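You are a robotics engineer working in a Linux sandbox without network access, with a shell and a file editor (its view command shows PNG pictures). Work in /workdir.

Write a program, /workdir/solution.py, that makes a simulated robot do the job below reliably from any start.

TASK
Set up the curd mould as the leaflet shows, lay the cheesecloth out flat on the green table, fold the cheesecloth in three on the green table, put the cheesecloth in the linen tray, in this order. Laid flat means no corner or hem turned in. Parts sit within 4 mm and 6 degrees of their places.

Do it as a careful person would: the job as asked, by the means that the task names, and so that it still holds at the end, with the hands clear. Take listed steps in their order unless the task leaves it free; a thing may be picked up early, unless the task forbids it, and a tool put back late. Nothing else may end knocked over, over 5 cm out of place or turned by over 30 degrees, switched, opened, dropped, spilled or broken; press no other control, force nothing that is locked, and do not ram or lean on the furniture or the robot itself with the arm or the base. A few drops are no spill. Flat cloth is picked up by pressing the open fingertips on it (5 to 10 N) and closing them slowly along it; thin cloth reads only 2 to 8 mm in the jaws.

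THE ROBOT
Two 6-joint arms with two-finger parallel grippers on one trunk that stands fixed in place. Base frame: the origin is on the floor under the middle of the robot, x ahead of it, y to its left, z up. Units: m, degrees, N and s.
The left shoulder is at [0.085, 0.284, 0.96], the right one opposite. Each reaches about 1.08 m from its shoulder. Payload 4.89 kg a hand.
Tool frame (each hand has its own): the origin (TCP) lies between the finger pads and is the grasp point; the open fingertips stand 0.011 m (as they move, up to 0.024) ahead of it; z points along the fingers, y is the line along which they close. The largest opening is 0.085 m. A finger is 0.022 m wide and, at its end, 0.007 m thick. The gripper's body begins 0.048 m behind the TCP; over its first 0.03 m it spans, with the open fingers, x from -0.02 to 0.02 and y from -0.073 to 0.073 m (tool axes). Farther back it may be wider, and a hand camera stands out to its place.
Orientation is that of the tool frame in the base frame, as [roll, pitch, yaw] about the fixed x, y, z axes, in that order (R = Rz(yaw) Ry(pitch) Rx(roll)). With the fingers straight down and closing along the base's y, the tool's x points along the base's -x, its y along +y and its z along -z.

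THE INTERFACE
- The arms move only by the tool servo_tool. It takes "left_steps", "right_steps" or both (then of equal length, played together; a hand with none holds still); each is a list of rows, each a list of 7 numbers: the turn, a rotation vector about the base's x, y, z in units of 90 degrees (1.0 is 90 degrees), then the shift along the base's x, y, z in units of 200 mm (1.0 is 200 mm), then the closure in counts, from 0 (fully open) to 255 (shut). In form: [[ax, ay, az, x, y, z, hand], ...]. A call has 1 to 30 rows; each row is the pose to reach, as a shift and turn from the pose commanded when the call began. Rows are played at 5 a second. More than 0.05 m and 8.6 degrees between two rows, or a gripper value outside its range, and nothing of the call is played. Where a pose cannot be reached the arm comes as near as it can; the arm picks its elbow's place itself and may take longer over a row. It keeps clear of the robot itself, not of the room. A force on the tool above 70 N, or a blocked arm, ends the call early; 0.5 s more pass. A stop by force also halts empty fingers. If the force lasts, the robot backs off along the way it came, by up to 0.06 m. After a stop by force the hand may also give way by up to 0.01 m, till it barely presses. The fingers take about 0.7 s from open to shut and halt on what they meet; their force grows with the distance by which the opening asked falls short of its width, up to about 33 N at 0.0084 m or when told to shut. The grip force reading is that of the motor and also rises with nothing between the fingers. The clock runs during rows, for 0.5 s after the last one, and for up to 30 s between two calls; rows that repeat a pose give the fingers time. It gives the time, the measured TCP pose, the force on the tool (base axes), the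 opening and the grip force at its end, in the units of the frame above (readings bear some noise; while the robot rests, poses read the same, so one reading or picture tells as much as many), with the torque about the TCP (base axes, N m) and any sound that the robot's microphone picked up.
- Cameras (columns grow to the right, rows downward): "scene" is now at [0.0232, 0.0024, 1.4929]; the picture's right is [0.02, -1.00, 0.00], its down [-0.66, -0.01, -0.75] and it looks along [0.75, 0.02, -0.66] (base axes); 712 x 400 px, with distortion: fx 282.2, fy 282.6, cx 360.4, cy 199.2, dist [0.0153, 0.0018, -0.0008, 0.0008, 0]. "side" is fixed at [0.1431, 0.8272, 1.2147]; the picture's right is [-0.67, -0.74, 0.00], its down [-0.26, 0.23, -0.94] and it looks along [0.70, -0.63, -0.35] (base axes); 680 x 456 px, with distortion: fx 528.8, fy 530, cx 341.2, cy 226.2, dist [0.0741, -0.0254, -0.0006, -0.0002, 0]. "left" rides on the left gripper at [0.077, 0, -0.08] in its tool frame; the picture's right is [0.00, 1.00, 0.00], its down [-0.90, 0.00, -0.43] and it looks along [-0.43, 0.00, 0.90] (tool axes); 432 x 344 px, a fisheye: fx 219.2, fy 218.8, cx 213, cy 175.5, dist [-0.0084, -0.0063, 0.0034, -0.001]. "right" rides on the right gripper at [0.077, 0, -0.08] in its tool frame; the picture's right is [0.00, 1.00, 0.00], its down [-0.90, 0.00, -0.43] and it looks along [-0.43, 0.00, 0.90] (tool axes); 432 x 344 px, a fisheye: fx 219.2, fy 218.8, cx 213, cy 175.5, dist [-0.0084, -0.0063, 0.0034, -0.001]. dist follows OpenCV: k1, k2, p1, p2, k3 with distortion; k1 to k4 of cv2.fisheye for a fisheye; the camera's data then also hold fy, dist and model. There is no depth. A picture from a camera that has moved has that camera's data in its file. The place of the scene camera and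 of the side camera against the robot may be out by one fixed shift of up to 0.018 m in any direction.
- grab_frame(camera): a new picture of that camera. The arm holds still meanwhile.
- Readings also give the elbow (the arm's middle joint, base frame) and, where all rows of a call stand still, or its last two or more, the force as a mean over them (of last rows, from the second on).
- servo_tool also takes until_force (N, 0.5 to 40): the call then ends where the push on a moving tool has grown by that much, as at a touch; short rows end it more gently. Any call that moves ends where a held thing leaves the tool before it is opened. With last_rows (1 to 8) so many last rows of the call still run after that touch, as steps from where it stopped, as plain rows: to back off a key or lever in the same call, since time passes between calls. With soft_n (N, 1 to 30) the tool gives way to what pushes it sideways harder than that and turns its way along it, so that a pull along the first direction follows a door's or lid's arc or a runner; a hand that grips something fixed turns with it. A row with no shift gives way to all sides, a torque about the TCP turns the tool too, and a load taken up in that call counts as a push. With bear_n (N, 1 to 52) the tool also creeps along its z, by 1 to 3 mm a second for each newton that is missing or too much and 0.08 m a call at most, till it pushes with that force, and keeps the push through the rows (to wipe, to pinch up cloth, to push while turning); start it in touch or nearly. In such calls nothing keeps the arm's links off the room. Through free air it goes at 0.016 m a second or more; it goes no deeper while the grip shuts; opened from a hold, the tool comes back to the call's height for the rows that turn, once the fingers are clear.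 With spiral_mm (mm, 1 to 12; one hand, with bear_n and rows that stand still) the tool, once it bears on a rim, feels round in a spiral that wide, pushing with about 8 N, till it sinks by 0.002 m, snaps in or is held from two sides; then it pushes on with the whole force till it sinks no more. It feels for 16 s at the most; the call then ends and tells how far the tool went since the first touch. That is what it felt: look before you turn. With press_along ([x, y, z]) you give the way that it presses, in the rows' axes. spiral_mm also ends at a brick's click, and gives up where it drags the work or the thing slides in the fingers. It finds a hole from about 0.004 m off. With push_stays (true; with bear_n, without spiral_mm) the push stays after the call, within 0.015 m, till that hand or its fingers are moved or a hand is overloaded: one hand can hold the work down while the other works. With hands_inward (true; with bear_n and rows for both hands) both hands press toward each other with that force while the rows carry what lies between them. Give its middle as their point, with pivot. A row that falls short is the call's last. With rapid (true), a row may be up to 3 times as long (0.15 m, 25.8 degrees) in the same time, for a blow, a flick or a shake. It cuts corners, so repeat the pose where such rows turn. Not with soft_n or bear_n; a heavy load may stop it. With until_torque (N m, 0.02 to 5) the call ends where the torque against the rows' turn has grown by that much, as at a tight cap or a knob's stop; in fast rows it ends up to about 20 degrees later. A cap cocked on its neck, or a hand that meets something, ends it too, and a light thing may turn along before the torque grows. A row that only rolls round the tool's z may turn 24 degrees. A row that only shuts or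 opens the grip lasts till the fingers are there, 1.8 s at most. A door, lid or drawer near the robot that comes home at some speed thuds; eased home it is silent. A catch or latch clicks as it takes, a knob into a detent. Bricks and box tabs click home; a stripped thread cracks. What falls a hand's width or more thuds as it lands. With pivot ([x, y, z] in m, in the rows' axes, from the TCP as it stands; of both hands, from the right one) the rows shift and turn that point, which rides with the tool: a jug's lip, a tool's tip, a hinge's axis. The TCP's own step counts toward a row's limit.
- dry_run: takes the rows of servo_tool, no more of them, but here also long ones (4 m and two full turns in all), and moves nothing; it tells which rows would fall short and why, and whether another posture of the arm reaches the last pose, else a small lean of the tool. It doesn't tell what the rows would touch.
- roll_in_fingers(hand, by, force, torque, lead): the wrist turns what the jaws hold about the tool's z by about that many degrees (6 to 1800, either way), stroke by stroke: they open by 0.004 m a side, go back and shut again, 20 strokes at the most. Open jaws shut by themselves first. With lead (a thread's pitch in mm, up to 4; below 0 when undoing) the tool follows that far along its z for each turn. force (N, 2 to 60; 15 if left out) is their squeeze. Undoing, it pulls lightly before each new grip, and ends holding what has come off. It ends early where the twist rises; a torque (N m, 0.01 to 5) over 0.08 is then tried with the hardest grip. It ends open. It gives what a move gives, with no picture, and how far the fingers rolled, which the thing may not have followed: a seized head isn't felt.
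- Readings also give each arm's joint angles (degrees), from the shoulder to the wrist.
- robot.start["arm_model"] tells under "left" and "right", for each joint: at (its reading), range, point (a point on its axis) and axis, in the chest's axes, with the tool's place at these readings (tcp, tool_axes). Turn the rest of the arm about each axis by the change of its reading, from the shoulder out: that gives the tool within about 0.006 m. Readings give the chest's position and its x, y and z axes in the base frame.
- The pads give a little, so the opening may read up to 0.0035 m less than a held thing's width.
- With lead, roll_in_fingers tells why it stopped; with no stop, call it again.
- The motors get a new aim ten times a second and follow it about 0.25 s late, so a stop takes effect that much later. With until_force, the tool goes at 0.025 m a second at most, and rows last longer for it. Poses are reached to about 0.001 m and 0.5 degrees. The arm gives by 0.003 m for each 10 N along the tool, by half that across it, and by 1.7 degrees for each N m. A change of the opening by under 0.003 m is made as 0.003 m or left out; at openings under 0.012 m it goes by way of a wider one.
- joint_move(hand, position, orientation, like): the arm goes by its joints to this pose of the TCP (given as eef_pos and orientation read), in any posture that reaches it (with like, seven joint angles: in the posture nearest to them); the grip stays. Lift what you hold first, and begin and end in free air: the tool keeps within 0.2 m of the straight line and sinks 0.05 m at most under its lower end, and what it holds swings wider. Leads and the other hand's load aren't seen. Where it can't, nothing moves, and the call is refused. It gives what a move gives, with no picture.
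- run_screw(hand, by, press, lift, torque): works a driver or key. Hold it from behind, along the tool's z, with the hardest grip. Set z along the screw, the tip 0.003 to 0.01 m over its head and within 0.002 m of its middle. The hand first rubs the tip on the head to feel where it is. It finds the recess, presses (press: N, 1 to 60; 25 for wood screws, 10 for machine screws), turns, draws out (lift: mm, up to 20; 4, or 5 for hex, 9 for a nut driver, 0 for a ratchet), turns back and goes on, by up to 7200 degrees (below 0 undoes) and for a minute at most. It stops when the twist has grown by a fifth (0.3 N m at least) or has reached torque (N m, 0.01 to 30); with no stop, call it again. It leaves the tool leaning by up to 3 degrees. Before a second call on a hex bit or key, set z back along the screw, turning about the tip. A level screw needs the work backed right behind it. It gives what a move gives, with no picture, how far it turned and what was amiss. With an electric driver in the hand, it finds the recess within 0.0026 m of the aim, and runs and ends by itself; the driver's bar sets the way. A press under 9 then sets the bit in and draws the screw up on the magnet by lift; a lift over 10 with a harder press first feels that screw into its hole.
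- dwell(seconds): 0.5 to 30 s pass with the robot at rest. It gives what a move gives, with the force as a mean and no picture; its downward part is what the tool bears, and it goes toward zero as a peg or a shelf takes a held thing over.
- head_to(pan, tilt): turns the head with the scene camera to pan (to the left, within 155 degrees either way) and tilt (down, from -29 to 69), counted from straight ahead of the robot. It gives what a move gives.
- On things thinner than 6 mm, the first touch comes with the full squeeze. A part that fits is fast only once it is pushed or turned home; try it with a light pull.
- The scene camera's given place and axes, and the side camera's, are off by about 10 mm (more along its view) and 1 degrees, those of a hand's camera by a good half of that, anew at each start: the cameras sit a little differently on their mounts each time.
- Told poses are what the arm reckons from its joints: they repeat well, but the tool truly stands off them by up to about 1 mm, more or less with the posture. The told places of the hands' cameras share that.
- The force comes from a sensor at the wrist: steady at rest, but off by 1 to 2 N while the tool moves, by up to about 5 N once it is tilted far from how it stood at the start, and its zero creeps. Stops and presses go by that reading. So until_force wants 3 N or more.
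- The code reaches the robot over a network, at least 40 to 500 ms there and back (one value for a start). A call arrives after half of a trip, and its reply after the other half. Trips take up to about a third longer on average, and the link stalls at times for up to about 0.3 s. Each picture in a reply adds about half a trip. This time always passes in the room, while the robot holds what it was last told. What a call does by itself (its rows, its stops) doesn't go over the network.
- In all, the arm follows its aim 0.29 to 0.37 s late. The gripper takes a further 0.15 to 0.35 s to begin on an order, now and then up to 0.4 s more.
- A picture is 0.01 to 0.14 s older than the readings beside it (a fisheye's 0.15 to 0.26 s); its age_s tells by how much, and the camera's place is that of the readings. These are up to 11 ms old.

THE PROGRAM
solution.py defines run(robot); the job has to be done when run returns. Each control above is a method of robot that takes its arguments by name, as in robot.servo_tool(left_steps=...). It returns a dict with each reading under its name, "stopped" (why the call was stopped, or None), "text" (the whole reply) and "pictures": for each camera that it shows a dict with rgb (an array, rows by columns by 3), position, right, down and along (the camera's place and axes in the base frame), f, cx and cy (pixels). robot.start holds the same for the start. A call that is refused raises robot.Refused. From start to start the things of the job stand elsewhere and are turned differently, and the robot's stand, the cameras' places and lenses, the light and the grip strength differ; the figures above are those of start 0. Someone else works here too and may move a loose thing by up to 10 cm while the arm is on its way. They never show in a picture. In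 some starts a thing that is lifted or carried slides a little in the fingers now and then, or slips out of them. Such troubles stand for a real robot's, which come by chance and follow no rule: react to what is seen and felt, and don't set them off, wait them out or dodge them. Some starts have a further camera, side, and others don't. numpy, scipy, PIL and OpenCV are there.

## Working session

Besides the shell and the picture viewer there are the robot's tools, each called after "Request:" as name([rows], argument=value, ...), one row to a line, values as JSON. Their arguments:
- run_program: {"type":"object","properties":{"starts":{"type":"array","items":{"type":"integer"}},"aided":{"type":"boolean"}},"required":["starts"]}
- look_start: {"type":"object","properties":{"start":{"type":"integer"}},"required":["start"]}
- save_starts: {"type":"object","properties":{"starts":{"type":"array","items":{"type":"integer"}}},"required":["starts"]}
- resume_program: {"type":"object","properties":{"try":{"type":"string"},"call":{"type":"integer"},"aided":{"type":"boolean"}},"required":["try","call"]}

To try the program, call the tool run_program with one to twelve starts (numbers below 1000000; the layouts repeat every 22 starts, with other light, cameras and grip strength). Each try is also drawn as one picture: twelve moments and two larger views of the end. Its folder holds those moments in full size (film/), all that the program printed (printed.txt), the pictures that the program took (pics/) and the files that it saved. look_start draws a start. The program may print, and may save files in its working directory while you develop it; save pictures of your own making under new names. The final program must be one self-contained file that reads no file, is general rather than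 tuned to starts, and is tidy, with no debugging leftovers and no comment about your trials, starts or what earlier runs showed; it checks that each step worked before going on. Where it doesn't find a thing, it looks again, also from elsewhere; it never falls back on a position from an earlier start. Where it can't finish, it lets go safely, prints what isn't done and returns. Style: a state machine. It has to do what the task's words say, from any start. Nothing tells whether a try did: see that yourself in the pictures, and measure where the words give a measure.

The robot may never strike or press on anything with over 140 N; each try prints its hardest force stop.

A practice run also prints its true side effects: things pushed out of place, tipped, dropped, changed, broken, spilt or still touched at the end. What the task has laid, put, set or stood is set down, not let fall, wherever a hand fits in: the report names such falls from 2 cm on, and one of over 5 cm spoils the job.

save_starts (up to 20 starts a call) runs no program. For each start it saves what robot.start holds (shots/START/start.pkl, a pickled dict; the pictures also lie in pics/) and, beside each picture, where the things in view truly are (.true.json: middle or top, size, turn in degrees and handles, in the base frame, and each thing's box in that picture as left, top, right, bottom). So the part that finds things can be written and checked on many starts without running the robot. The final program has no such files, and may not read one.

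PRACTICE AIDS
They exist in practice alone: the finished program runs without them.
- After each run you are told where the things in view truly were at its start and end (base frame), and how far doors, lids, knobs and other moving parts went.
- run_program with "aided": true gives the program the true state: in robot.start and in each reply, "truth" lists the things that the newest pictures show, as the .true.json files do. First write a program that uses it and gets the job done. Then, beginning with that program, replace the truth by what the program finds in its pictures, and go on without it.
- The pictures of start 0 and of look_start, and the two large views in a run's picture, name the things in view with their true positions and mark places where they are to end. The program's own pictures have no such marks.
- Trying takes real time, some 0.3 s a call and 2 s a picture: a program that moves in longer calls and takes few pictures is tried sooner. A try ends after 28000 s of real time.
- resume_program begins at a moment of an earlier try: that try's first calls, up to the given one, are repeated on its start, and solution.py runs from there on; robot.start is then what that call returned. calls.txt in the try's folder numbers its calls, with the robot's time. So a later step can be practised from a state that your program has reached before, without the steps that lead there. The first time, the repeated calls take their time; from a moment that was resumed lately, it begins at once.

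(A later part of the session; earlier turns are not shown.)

Request:
run_program(starts=[80,88,89,90,91,92,95,96,98,100,103,107], aided=true)

```text
start 80: the program ran to its end; ended at 1176 s after 633 calls; force stops 0; side effects: none; picture: runs/039_start80/film.png
truly, at the start (base frame, m): draining board middle [0.721, 0.244, 0.753], turned 109.0 degrees; white curd mould middle [0.881, 0.366, 0.769], turned 167.0 degrees; wooden follower middle [0.658, 0.414, 0.762], turned 109.0 degrees; cheesecloth middle [0.857, 0.0, 0.759], its own corners [[0.801, -0.007, 0.741], [0.882, -0.084, 0.741], [0.875, 0.108, 0.746], [0.814, 0.073, 0.741]], 23% lying open; green table top [0.875, 0.0, 0.74], turned -90.0 degrees; cheese tray top [0.825, -0.35, 0.746], turned -90.0 degrees
truly, at the end (base frame, m): draining board middle [0.721, 0.244, 0.753], turned 109.0 degrees; white curd mould middle [0.721, 0.244, 0.787], turned 131.0 degrees; wooden follower middle [0.738, 0.392, 0.762], turned 44.0 degrees; cheesecloth middle [0.857, 0.0, 0.759], its own corners [[0.801, -0.007, 0.741], [0.882, -0.084, 0.741], [0.875, 0.108, 0.746], [0.814, 0.073, 0.741]], 23% lying open; cheese tray top [0.825, -0.35, 0.746], turned -90.0 degrees; linen tray middle [0.825, -0.35, 0.755], turned -90.0 degrees
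Trouble in fit_part: test
Trouble in fit_part: test
Trouble in fit_part: test
Not done: the curd mould set up
Not done: the cheesecloth laid flat
Not done: the cheesecloth folded in three
Not done: the cheesecloth in the tray
m+ DROP(m r13 z53 t10) ! propped m+ DROP(m r64 z47 t20) ! propped m+ in f- f+ DROP(f r59 z96 t10) ! propped f- propped f- propped f- propped f- propped f- propped f- propped f- propped f- propped f- propped f- propped f- propped f- propped f- propped f- propped f- propped f- propped f- propped f- propped f- | done 0 real 1655

start 88: the program ran to its end; ended at 1268 s after 655 calls; force stops 0; side effects: none; picture: runs/039_start88/film.png
truly, at the start (base frame, m): draining board middle [0.731, 0.243, 0.753], turned 31.0 degrees; white curd mould middle [0.887, 0.454, 0.769], turned -78.0 degrees; wooden follower middle [0.749, 0.444, 0.762], turned -129.0 degrees; cheesecloth middle [0.844, 0.016, 0.759], its own corners [[0.807, -0.012, 0.741], [0.858, -0.083, 0.742], [0.817, 0.095, 0.758], [0.823, 0.095, 0.741]], 19% lying open; green table top [0.875, 0.05, 0.74], turned -90.0 degrees; cheese tray top [0.825, -0.3, 0.746], turned -90.0 degrees; linen tray middle [0.825, -0.3, 0.755], turned -90.0 degrees
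truly, at the end (base frame, m): draining board middle [0.731, 0.242, 0.753], turned 31.0 degrees; white curd mould middle [0.805, 0.277, 0.783], turned -93.0 degrees; wooden follower middle [0.749, 0.444, 0.762], turned -129.0 degrees; cheesecloth middle [0.844, 0.016, 0.759], its own corners [[0.807, -0.012, 0.741], [0.858, -0.083, 0.742], [0.817, 0.095, 0.758], [0.823, 0.095, 0.741]], 19% lying open; green table top [0.875, 0.05, 0.74], turned -90.0 degrees; cheese tray top [0.825, -0.3, 0.746], turned -90.0 degrees; linen tray middle [0.825, -0.3, 0.755], turned -90.0 degrees
Trouble in fit_part: test
Not done: the curd mould set up
Not done: the cheesecloth laid flat
Not done: the cheesecloth folded in three
Not done: the cheesecloth in the tray
m+ DROP(m r73 z47 t23) ! propped m- propped m- propped m- propped m- propped m- propped m- propped m- propped m- propped m- propped m- propped m- propped m- propped m- propped m- propped m- propped m- propped m- propped m- propped m- propped m- propped m- propped m- propped m- | done 0 real 1737

start 89: the program ran to its end; ended at 1148 s after 737 calls; force stops 0; side effects: none; picture: runs/039_start89/film.png
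truly, at the start (base frame, m): draining board middle [0.782, 0.137, 0.753], turned 11.0 degrees; white curd mould middle [0.85, 0.415, 0.769], turned -65.0 degrees; wooden follower middle [0.67, 0.398, 0.762], turned -133.0 degrees; cheesecloth middle [0.842, -0.098, 0.765], its own corners [[0.838, -0.041, 0.744], [0.825, -0.167, 0.742], [0.78, -0.096, 0.745], [0.864, -0.019, 0.741]], 17% lying open; cheese tray top [0.825, -0.45, 0.746], turned -90.0 degrees; linen tray middle [0.825, -0.45, 0.755], turned -90.0 degrees
truly, at the end (base frame, m): draining board middle [0.782, 0.136, 0.753], turned 11.0 degrees; white curd mould middle [0.791, 0.22, 0.783], turned -65.0 degrees; wooden follower middle [0.67, 0.398, 0.762], turned -133.0 degrees; cheesecloth middle [0.842, -0.098, 0.765], its own corners [[0.838, -0.041, 0.744], [0.825, -0.167, 0.742], [0.78, -0.096, 0.745], [0.864, -0.019, 0.741]], 17% lying open; cheese tray top [0.825, -0.45, 0.746], turned -90.0 degrees; linen tray middle [0.825, -0.45, 0.755], turned -90.0 degrees
Trouble in fit_part: test
Not done: the curd mould set up
Not done: the cheesecloth laid flat
Not done: the cheesecloth folded in three
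Not done: the cheesecloth in the tray
m+ DROP(m r79 z48 t20) ! propped m- propped m- propped m- propped m- propped m- propped m- propped m- propped m- propped m- propped m- propped m- propped m- propped m- propped m- propped m- propped m- propped m- propped m- propped m- propped m- propped m- propped m- propped m- | done 0 real 1730

start 90: the program ran to its end; ended at 868 s after 452 calls; force stops 0; side effects: none; picture: runs/039_start90/film.png
truly, at the start (base frame, m): draining board middle [0.836, 0.204, 0.753], turned 157.0 degrees; white curd mould middle [0.814, 0.483, 0.769], turned -85.0 degrees; wooden follower middle [0.728, 0.359, 0.762], turned 10.0 degrees; cheesecloth middle [0.866, -0.111, 0.763], its own corners [[0.818, -0.105, 0.741], [0.893, -0.189, 0.744], [0.837, -0.107, 0.785], [0.871, -0.017, 0.741]], 18% lying open; green table top [0.875, -0.05, 0.74], turned -90.0 degrees; cheese tray top [0.825, -0.4, 0.746], turned -90.0 degrees
truly, at the end (base frame, m): draining board middle [0.836, 0.204, 0.753], turned 157.0 degrees; white curd mould middle [0.853, 0.283, 0.784], turned -94.0 degrees; wooden follower middle [0.728, 0.359, 0.762], turned 10.0 degrees; cheesecloth middle [0.866, -0.111, 0.763], its own corners [[0.818, -0.105, 0.741], [0.893, -0.189, 0.744], [0.837, -0.107, 0.785], [0.871, -0.017, 0.741]], 18% lying open; green table top [0.875, -0.05, 0.74], turned -90.0 degrees; cheese tray top [0.825, -0.4, 0.746], turned -90.0 degrees; linen tray middle [0.825, -0.4, 0.755], turned -90.0 degrees
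Trouble in fit_part: test
Trouble in check_mould: the mould
Trouble in check_mould: the mould
Trouble in check_mould: the mould
Trouble in check_mould: the mould
Trouble in check_mould: the mould
Trouble in check_mould: the mould
Trouble in check_mould: the mould
Trouble in check_mould: the mould
Trouble in check_mould: the mould
Trouble in check_mould: the mould
Trouble in check_mould: the mould
Trouble in check_mould: the mould
Trouble in check_mould: the mould
Trouble in check_mould: the mould
Trouble in check_mould: the mould
Trouble in check_mould: the mould
Trouble in check_mould: the mould
Trouble in check_mould: the mould
Trouble in check_mould: the mould
Trouble in check_mould: the mould
Not done: the curd mould set up
Not done: the cheesecloth laid flat
Not done: the cheesecloth folded in three
Not done: the cheesecloth in the tray
m+ DROP(m r72 z49 t16) ! ! ! ! ! ! ! ! ! ! ! ! ! ! ! ! ! ! ! ! | done 0 real 1225

start 91: the program ran to its end; ended at 1186 s after 623 calls; force stops 0; side effects: none; picture: runs/039_start91/film.png
truly, at the start (base frame, m): draining board middle [0.822, 0.184, 0.753], turned 149.0 degrees; white curd mould middle [0.838, 0.501, 0.769], turned 128.0 degrees; wooden follower middle [0.851, 0.351, 0.762], turned 136.0 degrees; cheesecloth middle [0.88, -0.06, 0.767], its own corners [[0.822, -0.033, 0.746], [0.853, -0.125, 0.741], [0.807, -0.036, 0.767], [0.928, 0.02, 0.741]], 18% lying open; green table top [0.875, -0.05, 0.74], turned -90.0 degrees; cheese tray top [0.825, -0.4, 0.746], turned -90.0 degrees; leaflet middle [1.043, 0.362, 0.873], turned -89.0 degrees; linen tray middle [0.825, -0.4, 0.755], turned -90.0 degrees
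truly, at the end (base frame, m): draining board middle [0.821, 0.183, 0.753], turned 150.0 degrees; white curd mould middle [0.856, 0.265, 0.781], turned 125.0 degrees; wooden follower middle [0.851, 0.351, 0.762], turned 136.0 degrees; cheesecloth middle [0.88, -0.06, 0.767], its own corners [[0.822, -0.033, 0.746], [0.853, -0.125, 0.741], [0.807, -0.036, 0.767], [0.928, 0.02, 0.741]], 18% lying open; green table top [0.875, -0.05, 0.74], turned -90.0 degrees; cheese tray top [0.825, -0.4, 0.746], turned -90.0 degrees; linen tray middle [0.825, -0.4, 0.755], turned -90.0 degrees
Trouble in fit_part: test
Not done: the curd mould set up
Not done: the cheesecloth laid flat
Not done: the cheesecloth folded in three
Not done: the cheesecloth in the tray
m+ DROP(m r92 z42 t24) ! propped m- propped m- propped m- propped m- propped m- propped m- propped m- propped m- propped m- propped m- propped m- propped m- propped m- propped m- propped m- propped m- propped m- propped m- propped m- propped m- propped m- propped m- propped m- | done 0 real 1644

start 92: the program ran to its end; ended at 334 s after 205 calls; force stops 0; side effects: none; picture: runs/039_start92/film.png
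truly, at the start (base frame, m): draining board middle [0.828, 0.323, 0.753], turned -127.0 degrees; white curd mould middle [0.892, 0.504, 0.769], turned 167.0 degrees; wooden follower middle [0.745, 0.538, 0.762], turned 129.0 degrees; cheesecloth middle [0.856, 0.017, 0.767], its own corners [[0.807, 0.03, 0.741], [0.848, -0.06, 0.742], [0.791, -0.009, 0.766], [0.813, 0.089, 0.742]], 19% lying open; cheese tray top [0.825, -0.3, 0.746], turned -90.0 degrees; linen tray middle [0.825, -0.3, 0.755], turned -90.0 degrees
truly, at the end (base frame, m): draining board middle [0.828, 0.323, 0.753], turned -127.0 degrees; white curd mould middle [0.829, 0.324, 0.787], turned 169.0 degrees; wooden follower middle [0.828, 0.323, 0.818], turned 122.0 degrees; cheesecloth middle [0.856, 0.017, 0.767], its own corners [[0.807, 0.03, 0.741], [0.848, -0.06, 0.742], [0.791, -0.009, 0.766], [0.813, 0.089, 0.742]], 19% lying open; green table top [0.875, 0.05, 0.74], turned -90.0 degrees; cheese tray top [0.825, -0.3, 0.746], turned -90.0 degrees; linen tray middle [0.825, -0.3, 0.755], turned -90.0 degrees
Trouble in fit_part: test
Trouble in fit_part: test
Trouble in fit_part: test
Trouble in fit_part: test
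Trouble in check_mould: the follower
Not done: the cheesecloth laid flat
Not done: the cheesecloth folded in three
Not done: the cheesecloth in the tray
m+ DROP(m r18 z54 t12) ! propped m+ DROP(m r41 z55 t0) ! propped m+ in f- f+ DROP(f r100 z22 t0) ! f+ DROP(f r45 z98 t0) ! ! propped f+ in | done 0 real 504

start 95: the program ran to its end; ended at 1398 s after 717 calls; force stops 0; side effects: none; picture: runs/039_start95/film.png
truly, at the start (base frame, m): draining board middle [0.801, 0.2, 0.753], turned 104.0 degrees; white curd mould middle [0.894, 0.427, 0.769], turned -74.0 degrees; wooden follower middle [0.703, 0.457, 0.762], turned -18.0 degrees; cheesecloth middle [0.809, -0.016, 0.765], its own corners [[0.764, 0.0, 0.741], [0.803, -0.107, 0.741], [0.758, 0.011, 0.766], [0.833, 0.073, 0.741]], 17% lying open; green table top [0.875, 0.0, 0.74], turned -90.0 degrees; cheese tray top [0.825, -0.35, 0.746], turned -90.0 degrees; linen tray middle [0.825, -0.35, 0.755], turned -90.0 degrees
truly, at the end (base frame, m): draining board middle [0.801, 0.199, 0.753], turned 104.0 degrees; white curd mould middle [0.829, 0.294, 0.781], turned -72.0 degrees; wooden follower middle [0.703, 0.457, 0.762], turned -18.0 degrees; cheesecloth middle [0.809, -0.016, 0.765], its own corners [[0.764, 0.0, 0.741], [0.803, -0.107, 0.741], [0.758, 0.011, 0.766], [0.833, 0.073, 0.741]], 17% lying open; green table top [0.875, 0.0, 0.74], turned -90.0 degrees; cheese tray top [0.825, -0.35, 0.746], turned -90.0 degrees; linen tray middle [0.825, -0.35, 0.755], turned -90.0 degrees
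Trouble in fit_part: test
Not done: the curd mould set up
Not done: the cheesecloth laid flat
Not done: the cheesecloth folded in three
Not done: the cheesecloth in the tray
m+ DROP(m r92 z45 t13) ! propped m- propped m- propped m- propped m- propped m- propped m- propped m- propped m- propped m- propped m- propped m- propped m- propped m- propped m- propped m- propped m- propped m- propped m- propped m- propped m- propped m- propped m- propped m- | done 0 real 1898

start 96: the program ran to its end; ended at 365 s after 215 calls; force stops 0; side effects: none; picture: runs/039_start96/film.png
truly, at the start (base frame, m): draining board middle [0.773, 0.402, 0.753], turned 50.0 degrees; white curd mould middle [0.832, 0.68, 0.769], turned -151.0 degrees; wooden follower middle [0.691, 0.604, 0.762], turned -159.0 degrees; cheesecloth middle [0.807, 0.15, 0.766], its own corners [[0.764, 0.149, 0.75], [0.845, 0.08, 0.741], [0.748, 0.16, 0.762], [0.753, 0.228, 0.741]], 17% lying open; green table top [0.875, 0.2, 0.74], turned -90.0 degrees; cheese tray top [0.825, -0.15, 0.746], turned -90.0 degrees; linen tray middle [0.825, -0.15, 0.755], turned -90.0 degrees
truly, at the end (base frame, m): draining board middle [0.773, 0.402, 0.753], turned 50.0 degrees; white curd mould middle [0.773, 0.403, 0.787], turned -145.0 degrees; wooden follower middle [0.773, 0.403, 0.818], turned -159.0 degrees; cheesecloth middle [0.807, 0.15, 0.766], its own corners [[0.764, 0.149, 0.75], [0.845, 0.08, 0.741], [0.748, 0.16, 0.762], [0.753, 0.228, 0.741]], 17% lying open; green table top [0.875, 0.2, 0.74], turned -90.0 degrees; cheese tray top [0.825, -0.15, 0.746], turned -90.0 degrees
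Trouble in fit_part: test
Trouble in fit_part: test
Trouble in fit_part: test
Trouble in fit_part: test
Not done: the cheesecloth laid flat
Not done: the cheesecloth folded in three
Not done: the cheesecloth in the tray
m+ DROP(m r76 z51 t11) ! propped m+ DROP(m r55 z54 t13) ! propped m+ in f+ DROP(f r89 z34 t20) ! propped f- propped f+ DROP(f r107 z22 t0) ! f+ in | done 0 real 543

start 98: the program ran to its end; ended at 1577 s after 761 calls; force stops 0; side effects: none; picture: runs/039_start98/film.png
truly, at the start (base frame, m): draining board middle [0.76, 0.181, 0.753], turned 87.0 degrees; white curd mould middle [0.833, 0.452, 0.769], turned 98.0 degrees; wooden follower middle [0.691, 0.371, 0.762], turned 96.0 degrees; cheesecloth middle [0.851, 0.013, 0.765], its own corners [[0.804, 0.02, 0.743], [0.867, -0.08, 0.743], [0.795, 0.008, 0.757], [0.838, 0.106, 0.741]], 18% lying open; cheese tray top [0.825, -0.35, 0.746], turned -90.0 degrees; linen tray middle [0.825, -0.35, 0.755], turned -90.0 degrees
truly, at the end (base frame, m): draining board middle [0.76, 0.181, 0.753], turned 87.0 degrees; white curd mould middle [0.733, 0.265, 0.782], turned 101.0 degrees; wooden follower middle [0.691, 0.371, 0.762], turned 96.0 degrees; cheesecloth middle [0.851, 0.013, 0.765], its own corners [[0.804, 0.02, 0.743], [0.867, -0.08, 0.743], [0.795, 0.008, 0.757], [0.838, 0.106, 0.741]], 18% lying open; green table top [0.875, 0.0, 0.74], turned -90.0 degrees; cheese tray top [0.825, -0.35, 0.746], turned -90.0 degrees; linen tray middle [0.825, -0.35, 0.755], turned -90.0 degrees
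Trouble in fit_part: test
Not done: the curd mould set up
Not done: the cheesecloth laid flat
Not done: the cheesecloth folded in three
Not done: the cheesecloth in the tray
m+ DROP(m r86 z45 t19) ! propped m- propped m- propped m- propped m- propped m- propped m- propped m- propped m- propped m- propped m- propped m- propped m- propped m- propped m- propped m- propped m- propped m- propped m- propped m- propped m- propped m- propped m- propped m- | done 0 real 2165

start 100: the program ran to its end; ended at 304 s after 214 calls; force stops 0; side effects: none; picture: runs/039_start100/film.png
truly, at the start (base frame, m): draining board middle [0.868, 0.191, 0.753], turned 169.0 degrees; white curd mould middle [0.681, 0.229, 0.769], turned -74.0 degrees; wooden follower middle [0.771, 0.368, 0.762], turned -155.0 degrees; cheesecloth middle [0.822, -0.112, 0.758], its own corners [[0.761, -0.142, 0.741], [0.81, -0.218, 0.741], [0.831, -0.026, 0.761], [0.809, -0.027, 0.741]], 22% lying open; cheese tray top [0.825, -0.45, 0.746], turned -90.0 degrees; linen tray middle [0.825, -0.45, 0.755], turned -90.0 degrees
truly, at the end (base frame, m): draining board middle [0.868, 0.191, 0.753], turned 169.0 degrees; white curd mould middle [0.855, 0.194, 0.794], turned -80.0 degrees; wooden follower middle [0.771, 0.368, 0.762], turned -155.0 degrees; cheesecloth middle [0.822, -0.112, 0.758], its own corners [[0.761, -0.142, 0.741], [0.81, -0.218, 0.741], [0.831, -0.026, 0.761], [0.809, -0.027, 0.741]], 22% lying open; green table top [0.875, -0.1, 0.74], turned -90.0 degrees; cheese tray top [0.825, -0.45, 0.746], turned -90.0 degrees; linen tray middle [0.825, -0.45, 0.755], turned -90.0 degrees
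Trouble in fit_part: test
Trouble in fit_part: test
Not done: the curd mould set up
Not done: the cheesecloth laid flat
Not done: the cheesecloth folded in three
Not done: the cheesecloth in the tray
m+ DROP(m r64 z51 t17) ! propped m- propped m- propped m+ DROP(m r15 z54 t11) ! m- m- m- m- m- m- m- m- m- m- m- m- m- m- m- m- m- m- m- m- | done 0 real 481

start 103: the program ran to its end; ended at 1399 s after 702 calls; force stops 0; side effects: none; picture: runs/039_start103/film.png
truly, at the start (base frame, m): draining board middle [0.806, 0.179, 0.753], turned -15.0 degrees; white curd mould middle [0.856, 0.431, 0.769], turned 173.0 degrees; wooden follower middle [0.707, 0.385, 0.762], turned -94.0 degrees; cheesecloth middle [0.842, -0.088, 0.764], its own corners [[0.789, -0.104, 0.741], [0.857, -0.169, 0.744], [0.784, -0.119, 0.77], [0.845, 0.001, 0.741]], 20% lying open; green table top [0.875, -0.05, 0.74], turned -90.0 degrees; cheese tray top [0.825, -0.4, 0.746], turned -90.0 degrees
truly, at the end (base frame, m): draining board middle [0.806, 0.178, 0.753], turned -15.0 degrees; white curd mould middle [0.876, 0.243, 0.783], turned 170.0 degrees; wooden follower middle [0.707, 0.385, 0.762], turned -94.0 degrees; cheesecloth middle [0.842, -0.088, 0.764], its own corners [[0.789, -0.104, 0.741], [0.857, -0.169, 0.744], [0.784, -0.119, 0.77], [0.845, 0.001, 0.741]], 20% lying open; green table top [0.875, -0.05, 0.74], turned -90.0 degrees; cheese tray top [0.825, -0.4, 0.746], turned -90.0 degrees; linen tray middle [0.825, -0.4, 0.755], turned -90.0 degrees
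Trouble in fit_part: test
Trouble in fit_part: test
Not done: the curd mould set up
Not done: the cheesecloth laid flat
Not done: the cheesecloth folded in three
Not done: the cheesecloth in the tray
m+ DROP(m r31 z55 t0) ! propped m+ DROP(m r87 z47 t15) ! propped m- propped m- propped m- propped m- propped m- propped m- propped m- propped m- propped m- propped m- propped m- propped m- propped m- propped m- propped m- propped m- propped m- propped m- propped m- propped m- propped m- propped m- | done 0 real 1936

start 107: the program ran to its end; ended at 1443 s after 758 calls; force stops 0; side effects: none; picture: runs/039_start107/film.png
truly, at the start (base frame, m): draining board middle [0.834, 0.163, 0.753], turned -82.0 degrees; white curd mould middle [0.824, 0.439, 0.769], turned 77.0 degrees; wooden follower middle [0.683, 0.345, 0.762], turned 118.0 degrees; cheesecloth middle [0.818, -0.101, 0.764], its own corners [[0.765, -0.089, 0.741], [0.817, -0.182, 0.741], [0.765, -0.113, 0.775], [0.819, -0.005, 0.741]], 17% lying open; green table top [0.875, -0.1, 0.74], turned -90.0 degrees; cheese tray top [0.825, -0.45, 0.746], turned -90.0 degrees; leaflet middle [1.051, 0.348, 0.873], turned -91.0 degrees; linen tray middle [0.825, -0.45, 0.755], turned -90.0 degrees
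truly, at the end (base frame, m): draining board middle [0.834, 0.163, 0.753], turned -82.0 degrees; white curd mould middle [0.815, 0.249, 0.781], turned 74.0 degrees; wooden follower middle [0.683, 0.345, 0.762], turned 118.0 degrees; cheesecloth middle [0.818, -0.101, 0.764], its own corners [[0.765, -0.089, 0.741], [0.817, -0.182, 0.741], [0.765, -0.113, 0.775], [0.819, -0.005, 0.741]], 17% lying open; green table top [0.875, -0.1, 0.74], turned -90.0 degrees; cheese tray top [0.825, -0.45, 0.746], turned -90.0 degrees; linen tray middle [0.825, -0.45, 0.755], turned -90.0 degrees
Trouble in fit_part: test
Not done: the curd mould set up
Not done: the cheesecloth laid flat
Not done: the cheesecloth folded in three
Not done: the cheesecloth in the tray
m+ DROP(m r54 z54 t12) ! propped m- propped m- propped m- propped m- propped m- propped m- propped m- propped m- propped m- propped m- propped m- propped m- propped m- propped m- propped m- propped m- propped m- propped m- propped m- propped m- propped m- propped m- propped m- | done 0 real 1990
```

```bash
cd /workdir; ls dev dev/src; wc -l dev/src/*; ls runs | tail -20
```

```text
dev:
build.py
cam.py
e10.py
e11.py
e12.py
e13.py
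e14.py
e15.py
e16.py
e2.py
e3.py
e4.py
e5.py
e6.py
e7.py
e8.py
e9.py
ed.py
hooks.py
last.py
lib0.py
load.py
looks.py
sheet.py
snaps.py
src
src_v1
src_v2
strip.py
t_arm.py
t_cal.py
t_col.py
t_dims.py
t_ear.py
t_ear2.py
t_flat.py
t_held.py
t_leaf.py
t_spot.py
t_tray.py
t_trials.py
x1.py
x2.py
x3.py
x4.py
x5.py
x6.py
x7.py
x8.py
x9.py

dev/src:
a0_head.py
b1_camera.py
b2_things.py
c1_arms.py
d1_cloth.py
e1_room.py
f1_parts.py
g1_handler.py
h1_job.py
   37 dev/src/a0_head.py
   89 dev/src/b1_camera.py
  164 dev/src/b2_things.py
  228 dev/src/c1_arms.py
  170 dev/src/d1_cloth.py
  246 dev/src/e1_room.py
  136 dev/src/f1_parts.py
  292 dev/src/g1_handler.py
  157 dev/src/h1_job.py
 1519 total
036_start70
036_start73
036_start74
036_start76
036_start78
036_start80
036_start81
036_start85
039_start100
039_start103
039_start107
039_start80
039_start88
039_start89
039_start90
039_start91
039_start92
039_start95
039_start96
039_start98
```

```bash
cd /workdir; cat dev/src/a0_head* dev/src/b1_camera* dev/src/b2_things*
```

```text
import collections
import contextlib
import itertools
import re

import cv2
import numpy as np
from scipy import ndimage
from scipy.optimize import least_squares
from scipy.spatial.transform import Rotation as Rot


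def unit(vector):
    vector = np.asarray(vector, float)
    return vector / (np.linalg.norm(vector, axis=-1, keepdims=True) + 1e-12)


def size(vector):
    return np.linalg.norm(vector, axis=-1)


def heading(degrees):
    """The level unit vector at this angle from x."""
    return np.stack([np.cos(np.radians(degrees)), np.sin(np.radians(degrees))], -1)


def bearing(vector):
    return np.degrees(np.arctan2(vector[1], vector[0]))


def left_of(vector):
    return np.stack([-vector[..., 1], vector[..., 0]], -1)


def wrap(degrees, period=360):
    return (degrees + period / 2) % period - period / 2


# ---------------------------------------------------------------- pictures

GREEN = np.array([0.67, 1.0, 0.73])      # the table's colour in white light, scaled to a green of 1


def table_tint(rgb):
    """The commonest greenish colour of a picture, scaled to a green of 1."""
    rgb = np.asarray(rgb, float)[::3, ::3].reshape(-1, 3)
    tints = (rgb / np.maximum(rgb[:, 1:2], 1))[(rgb[:, 1] > 30) & (rgb[:, 1] < 250)]
    tints = tints[(tints[:, 0] < 1.0) & (tints[:, 2] < 1.1) & (tints[:, 0] + tints[:, 2] < 1.65)]
    if len(tints) < 200:
        return GREEN
    counts = np.histogram2d(tints[:, 0], tints[:, 2], bins=55, range=[[0, 1.1], [0, 1.1]])[0]
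    peak = 0.01 + 0.02 * np.array(np.unravel_index(np.argmax(ndimage.gaussian_filter(counts, 1.0)), counts.shape))
    return np.median(tints[size(tints[:, ::2] - peak) < 0.09], axis=0)


def balanced(rgb, tint):
    """A picture without its colour cast, given the table's tint in it. What is burnt out stays white."""
    return np.where(np.asarray(rgb) > 252, 255, np.minimum(rgb * GREEN / tint, 255)).astype(np.float32)


def not_table(colours):
    """Red beyond the table's share of it, over green: 0 on the table in sun or shade, 0.3 on white, more on wood."""
    return (colours[..., 0] - GREEN[0] * colours[..., 1]) / (colours[..., 1] + 8)


class View:
    """One picture of a hand camera (a fisheye), with the mount's error taken out."""

    def __init__(self, picture, mount_error=np.zeros(6)):
        self.picture = picture
        self.rgb = picture['rgb']
        self.focal = np.array([picture['f'], picture['fy']])
        self.middle = np.array([picture['cx'], picture['cy']])
        self.dist = np.array(picture['dist'], float)
        told = Rot.from_matrix(np.array([picture[k] for k in ('right', 'down', 'along')]).T)
        self.place = np.array(picture['position']) + told.apply(mount_error[3:])
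        self.axes = (told * Rot.from_rotvec(mount_error[:3])).as_matrix()

    def project(self, points):
        """Base-frame points to pixels."""
        q = (np.asarray(points, float) - self.place) @ self.axes
        r = np.hypot(q[..., 0], q[..., 1]) + 1e-12
        angle = np.arctan2(r, q[..., 2])
        bent = angle * np.polyval([*self.dist[::-1], 1.0], np.minimum(angle, 1.3) ** 2)
        return self.middle + self.focal * q[..., :2] * (bent / r)[..., None]

    def on_level(self, points, z):
        """Where the rays through these points meet the level z."""
        rays = np.asarray(points, float) - self.place
        return self.place + rays * ((z - self.place[2]) / rays[..., 2])[..., None]

    def clear(self, pixels):
        """Which pixels show the room, and not the rim of the lens or the hand's own fingers."""
        u, v = np.moveaxis((pixels - self.middle) / self.focal, -1, 0)
        rows, columns = self.rgb.shape[:2]
        inside = (pixels > 2).all(-1) & (pixels < [columns - 3, rows - 3]).all(-1) & (np.hypot(u, v) < 0.98)
        beside = (np.abs(u) > 0.2) & (v < 0.37) if self.picture.get('shut') else (np.abs(u) < 0.26) & (v < 0.48)
        return inside & ((v < 0.15) | beside)

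    def colours(self, pixels):
        """The colours at pixels (an array of rows by columns by 2)."""
        return np.maximum(cv2.remap(self.rgb, pixels.astype(np.float32), None, cv2.INTER_CUBIC), 1.0)

    def sample(self, points):
        """The colours at base-frame points (an array of rows by columns by 3), and which are in view."""
        pixels = self.project(points)
        return self.colours(pixels), self.clear(pixels)


class Chart:
    """A level grid seen from above: rows run along x, columns along y."""

    def __init__(self, x0, x1, y0, y1, z, step):
        self.origin, self.z, self.step = np.array([x0, y0]), z, step
        x, y = np.meshgrid(np.arange(x0, x1, step), np.arange(y0, y1, step), indexing='ij')
        self.points = np.dstack([x, y, np.full_like(x, z)])
        self.xy = self.points[..., :2]

    def place(self, pixels):
        """(column, row) to (x, y)."""
        return self.origin + np.asarray(pixels, float)[..., ::-1] * self.step

    def read(self, layer, xy):
        """A layer's values at places (x, y)."""
        at = np.moveaxis((np.asarray(xy, float) - self.origin) / self.step, -1, 0)
        return ndimage.map_coordinates(np.asarray(layer, np.float32), at, order=1, mode='nearest')

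# ---------------------------------------------------------------- rigid things

def circle(radius, z):
    return np.c_[radius * heading(np.arange(0, 360, 10)), np.full(36, z)]


def block(length, width, low, high):
    return np.array([[x * length / 2, y * width / 2, z] for x in (-1, 1) for y in (-1, 1) for z in (low, high)])


SHAPES = {                               # convex bodies as they show in a picture, standing on z = 0
    'board': block(0.131, 0.131, 0.003, 0.018),
    'mould': np.r_[circle(0.0395, 0.002), circle(0.0472, 0.059)],
    'follower': np.r_[circle(0.039, 0.011), circle(0.039, 0.013)],
    'tray': block(0.40, 0.211, 0.004, 0.028),
}


class Thing:
    """A rigid thing: its kind, the middle of its foot, its turn, and the share of its outline that was seen."""

    def __init__(self, kind, foot, turn=Rot.identity(), seen=0.0):
        self.kind, self.foot, self.turn, self.seen = kind, np.array(foot, float), turn, seen
        self.xy = self.foot[:2]
        self.yaw = bearing(turn.apply([1, 0, 0]))
        self.up = turn.apply([0, 0, 1])
        self.tilt = np.degrees(np.arccos(min(self.up[2], 1.0)))

    def moved(self, change):
        """Shifted by change[:3] and turned about its foot by the rotation vector change[3:6]."""
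        return Thing(self.kind, self.foot + change[:3], Rot.from_rotvec(change[3:6]) * self.turn)

    def placed(self, local):
        return self.foot + self.turn.apply(local)

    def outline(self, view):
        """Points of its outline in a view (in its own axes), and the outward normals in the picture."""
        shape = SHAPES[self.kind]
        flat = view.on_level(self.placed(shape), view.place[2] - 0.2)[:, :2]
        hull = shape[cv2.convexHull((flat * 1000).astype(np.float32), returnPoints=False)[:, 0]]
        points, along = [], []
        for a, b in zip(hull, np.roll(hull, -1, axis=0)):
            count = max(1, int(size(b - a) / 0.007)) if self.kind != 'mould' or a[2] == b[2] else 0
            points += [a + (b - a) * (i + 0.5) / count for i in range(count)]
            along += [unit(b - a) * 0.001] * count
        points = np.array(points)
        pixels = view.project(self.placed(points))
        normals = left_of(unit(view.project(self.placed(points + along)) - pixels))
        outward = np.sign(np.sum(normals * (pixels - pixels.mean(axis=0))))
        return points, normals * outward

    def edges(self, view, reach):
        """The picture's edges within so many pixels of its outline: own points, pixels, normals, share found."""
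        points, normals = self.outline(view)
        pixels = view.project(self.placed(points))
        steps = np.arange(-reach - 3, reach + 3.1, 0.5)
        across = pixels[:, None] + normals[:, None] * steps[:, None]
        colours = ndimage.gaussian_filter1d(view.colours(across), 1.5, axis=1)
        if self.kind == 'mould':
            signal = colours[..., 2]
            fits = (signal[:, :-12] > 1.5 * signal[:, 12:]) & (not_table(colours[:, :-12]) > 0.15)
        else:
            signal = colours[..., 0] - (1.0 if view.picture.get('shut') else GREEN[0]) * colours[..., 1]
            hue = not_table(colours)
            fits = (hue[:, :-12] > 0.5) & (hue[:, 12:] < (0.42 if view.picture.get('shut') else 0.2))
            if self.kind == 'follower' and view.picture.get('propped'):
                darker = (hue[:, :-12] > 0.5) & (colours[:, 12:, 1] > 1.4 * colours[:, :-12, 1])
                over_table = fits.any(axis=1, keepdims=True)
                signal, fits = np.where(over_table, signal, -colours[..., 1]), np.where(over_table, fits, darker)
        fall = -np.gradient(signal, axis=1)
        best = 6 + np.argmax(fall[:, 6:-6] * fits, axis=1)
        rows = np.arange(len(points))
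        near = best[:, None] + np.arange(-3, 4)
        weights = np.maximum(fall[rows[:, None], near], 0) ** 2 + 1e-9
        offsets = (steps[near] * weights).sum(axis=1) / weights.sum(axis=1)
        in_view = view.clear(across).all(axis=1)
        found = fits[rows, best - 6] & in_view
        close = np.abs(offsets) < max(1.5, 0.3 / size(self.foot - view.place))
        return (points[found], (pixels + normals * offsets[:, None])[found], normals[found],
                np.sum(found & close) / max(in_view.sum(), len(points) / 2))


STANDING = np.array([0.05, 0.05, 1e-4, 1e-3, 1e-3, 0.3])      # how far a fit may shift and turn a thing
LOOSE = np.array([0.02, 0.02, 0.006, 0.1, 0.1, 0.3])
FREE = np.array([0.05, 0.05, 0.03, 0.5, 0.5, 0.3])
MOUNT_PLAY = np.array([0.009, 0.009, 0.009, 0.005, 0.005, 0.009])


def fit_outline(thing, pictures, mount_error, play=STANDING, calibrate=False):
    """Move a thing till its outline matches the pictures; with calibrate, the camera on its mount too."""
    guess = np.r_[np.zeros(7), mount_error if calibrate else []]

    def unpack(guess):
        error = guess[7:] if calibrate else mount_error
        return thing.moved(guess[:6]), [View(picture, error) for picture in pictures], error

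    def misses(guess, edges):
        moved, views, error = unpack(guess)
        out = [guess[:6] / play, guess[6:7] / 0.0003, error / MOUNT_PLAY]
        for view, (points, pixels, normals, _) in zip(views, edges):
            if len(points):
                out.append(((view.project(moved.placed(points)) - pixels) * normals).sum(axis=1) + 1000 * guess[6])
        return np.concatenate(out)

    for reach in (14, 8, 4, 3):
        moved, views, _ = unpack(guess)
        edges = [moved.edges(view, reach) for view in views]
        guess = least_squares(misses, guess, args=(edges,), loss='cauchy', f_scale=reach / 4, x_scale='jac',
                              max_nfev=20).x
    moved, views, error = unpack(guess)
    moved.seen = min(moved.edges(view, 3)[3] for view in views)
    return moved, error


def colour_layers(view, chart):
    """Where a chart shows bare table, wood and white, and where it is in view."""
    colours, seen = view.sample(chart.points)
    hue, blue = not_table(colours), colours[..., 2] / colours[..., 1] - GREEN[2]
    table = seen & (np.abs(hue) < 0.15) & (np.abs(blue) < 0.14)
    return table, seen & (hue > 0.55), seen & (hue > 0.15) & (hue < 0.55) & (blue > 0.03), seen


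def guesses(kind, view, level, count=3):
    """The likeliest places of a thing: its colour within its footprint, and green table all round."""
    shape = SHAPES[kind]
    x, y = view.place[:2]
    chart = Chart(x - 0.4, x + 0.5, y - 0.5, y + 0.5, level + shape[:, 2].mean(), 0.005)
    table, wood, white, seen = colour_layers(view, chart)
    inner, outer = ((layer + 0.5 * ~seen).astype(np.float32) for layer in (white if kind == 'mould' else wood, table))
    half = np.abs(shape[:, :2]).max(axis=0)
    span = np.arange(-(size(half) // chart.step) - 6, size(half) // chart.step + 7) * chart.step
    grid = np.dstack(np.meshgrid(span, span, indexing='ij'))
    yaws = {'board': np.arange(0, 90, 7.5), 'tray': np.arange(-90, 90, 4.0)}.get(kind, [0.0])
    scores = []
    for yaw in yaws:
        local = np.abs(np.dstack([grid @ heading(yaw), grid @ heading(yaw + 90)]))
        beyond = (local - half).max(axis=2) if len(yaws) > 1 else size(local) - half[0]
        inside, around = beyond < -0.003, (beyond > 0.006) & (beyond < 0.025)
        scores.append(cv2.filter2D(inner, -1, inside / inside.sum()) + cv2.filter2D(outer, -1, around / around.sum()))
    best = np.max(scores, axis=0)
    peaks = np.argwhere((best == ndimage.maximum_filter(best, 9)) & (best > 1.45))
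    peaks = sorted(peaks, key=lambda peak: -best[tuple(peak)])[:count]
    return [Thing(kind, [*chart.xy[i, j], level],
                  Rot.from_euler('z', yaws[int(np.argmax([score[i, j] for score in scores]))], degrees=True))
            for i, j in peaks]


def guess_propped(kind, view, board):
    """The likeliest place of a part that lies on or against the board: the mould is white, the follower dark wood."""
    x, y, level = board.foot
    chart = Chart(x - 0.2, x + 0.2, y - 0.2, y + 0.2, level + 0.015 + SHAPES[kind][:, 2].mean(), 0.004)
    table, wood, white, _ = colour_layers(view, chart)
    light = view.sample(chart.points)[0][..., 1]
    own = (white if kind == 'mould' else wood & (light < 0.8 * np.median(light[table]))).astype(float)
    score = ndimage.gaussian_filter(own, 0.025 / chart.step) - ndimage.gaussian_filter(own, 0.045 / chart.step)
    score[size(chart.xy - board.xy) > 0.15] = -1
    return Thing(kind, [*chart.xy[np.unravel_index(np.argmax(score), score.shape)], level + 0.015])


def spot(kind, picture, mount_error, level):
    """The thing of this kind that stands on the table in a picture, or None."""
    fits = [fit_outline(guess, [picture], mount_error)[0] for guess in guesses(kind, View(picture, mount_error), level)]
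    return max((fit for fit in fits if fit.seen > 0.62), key=lambda fit: fit.seen, default=None)
```

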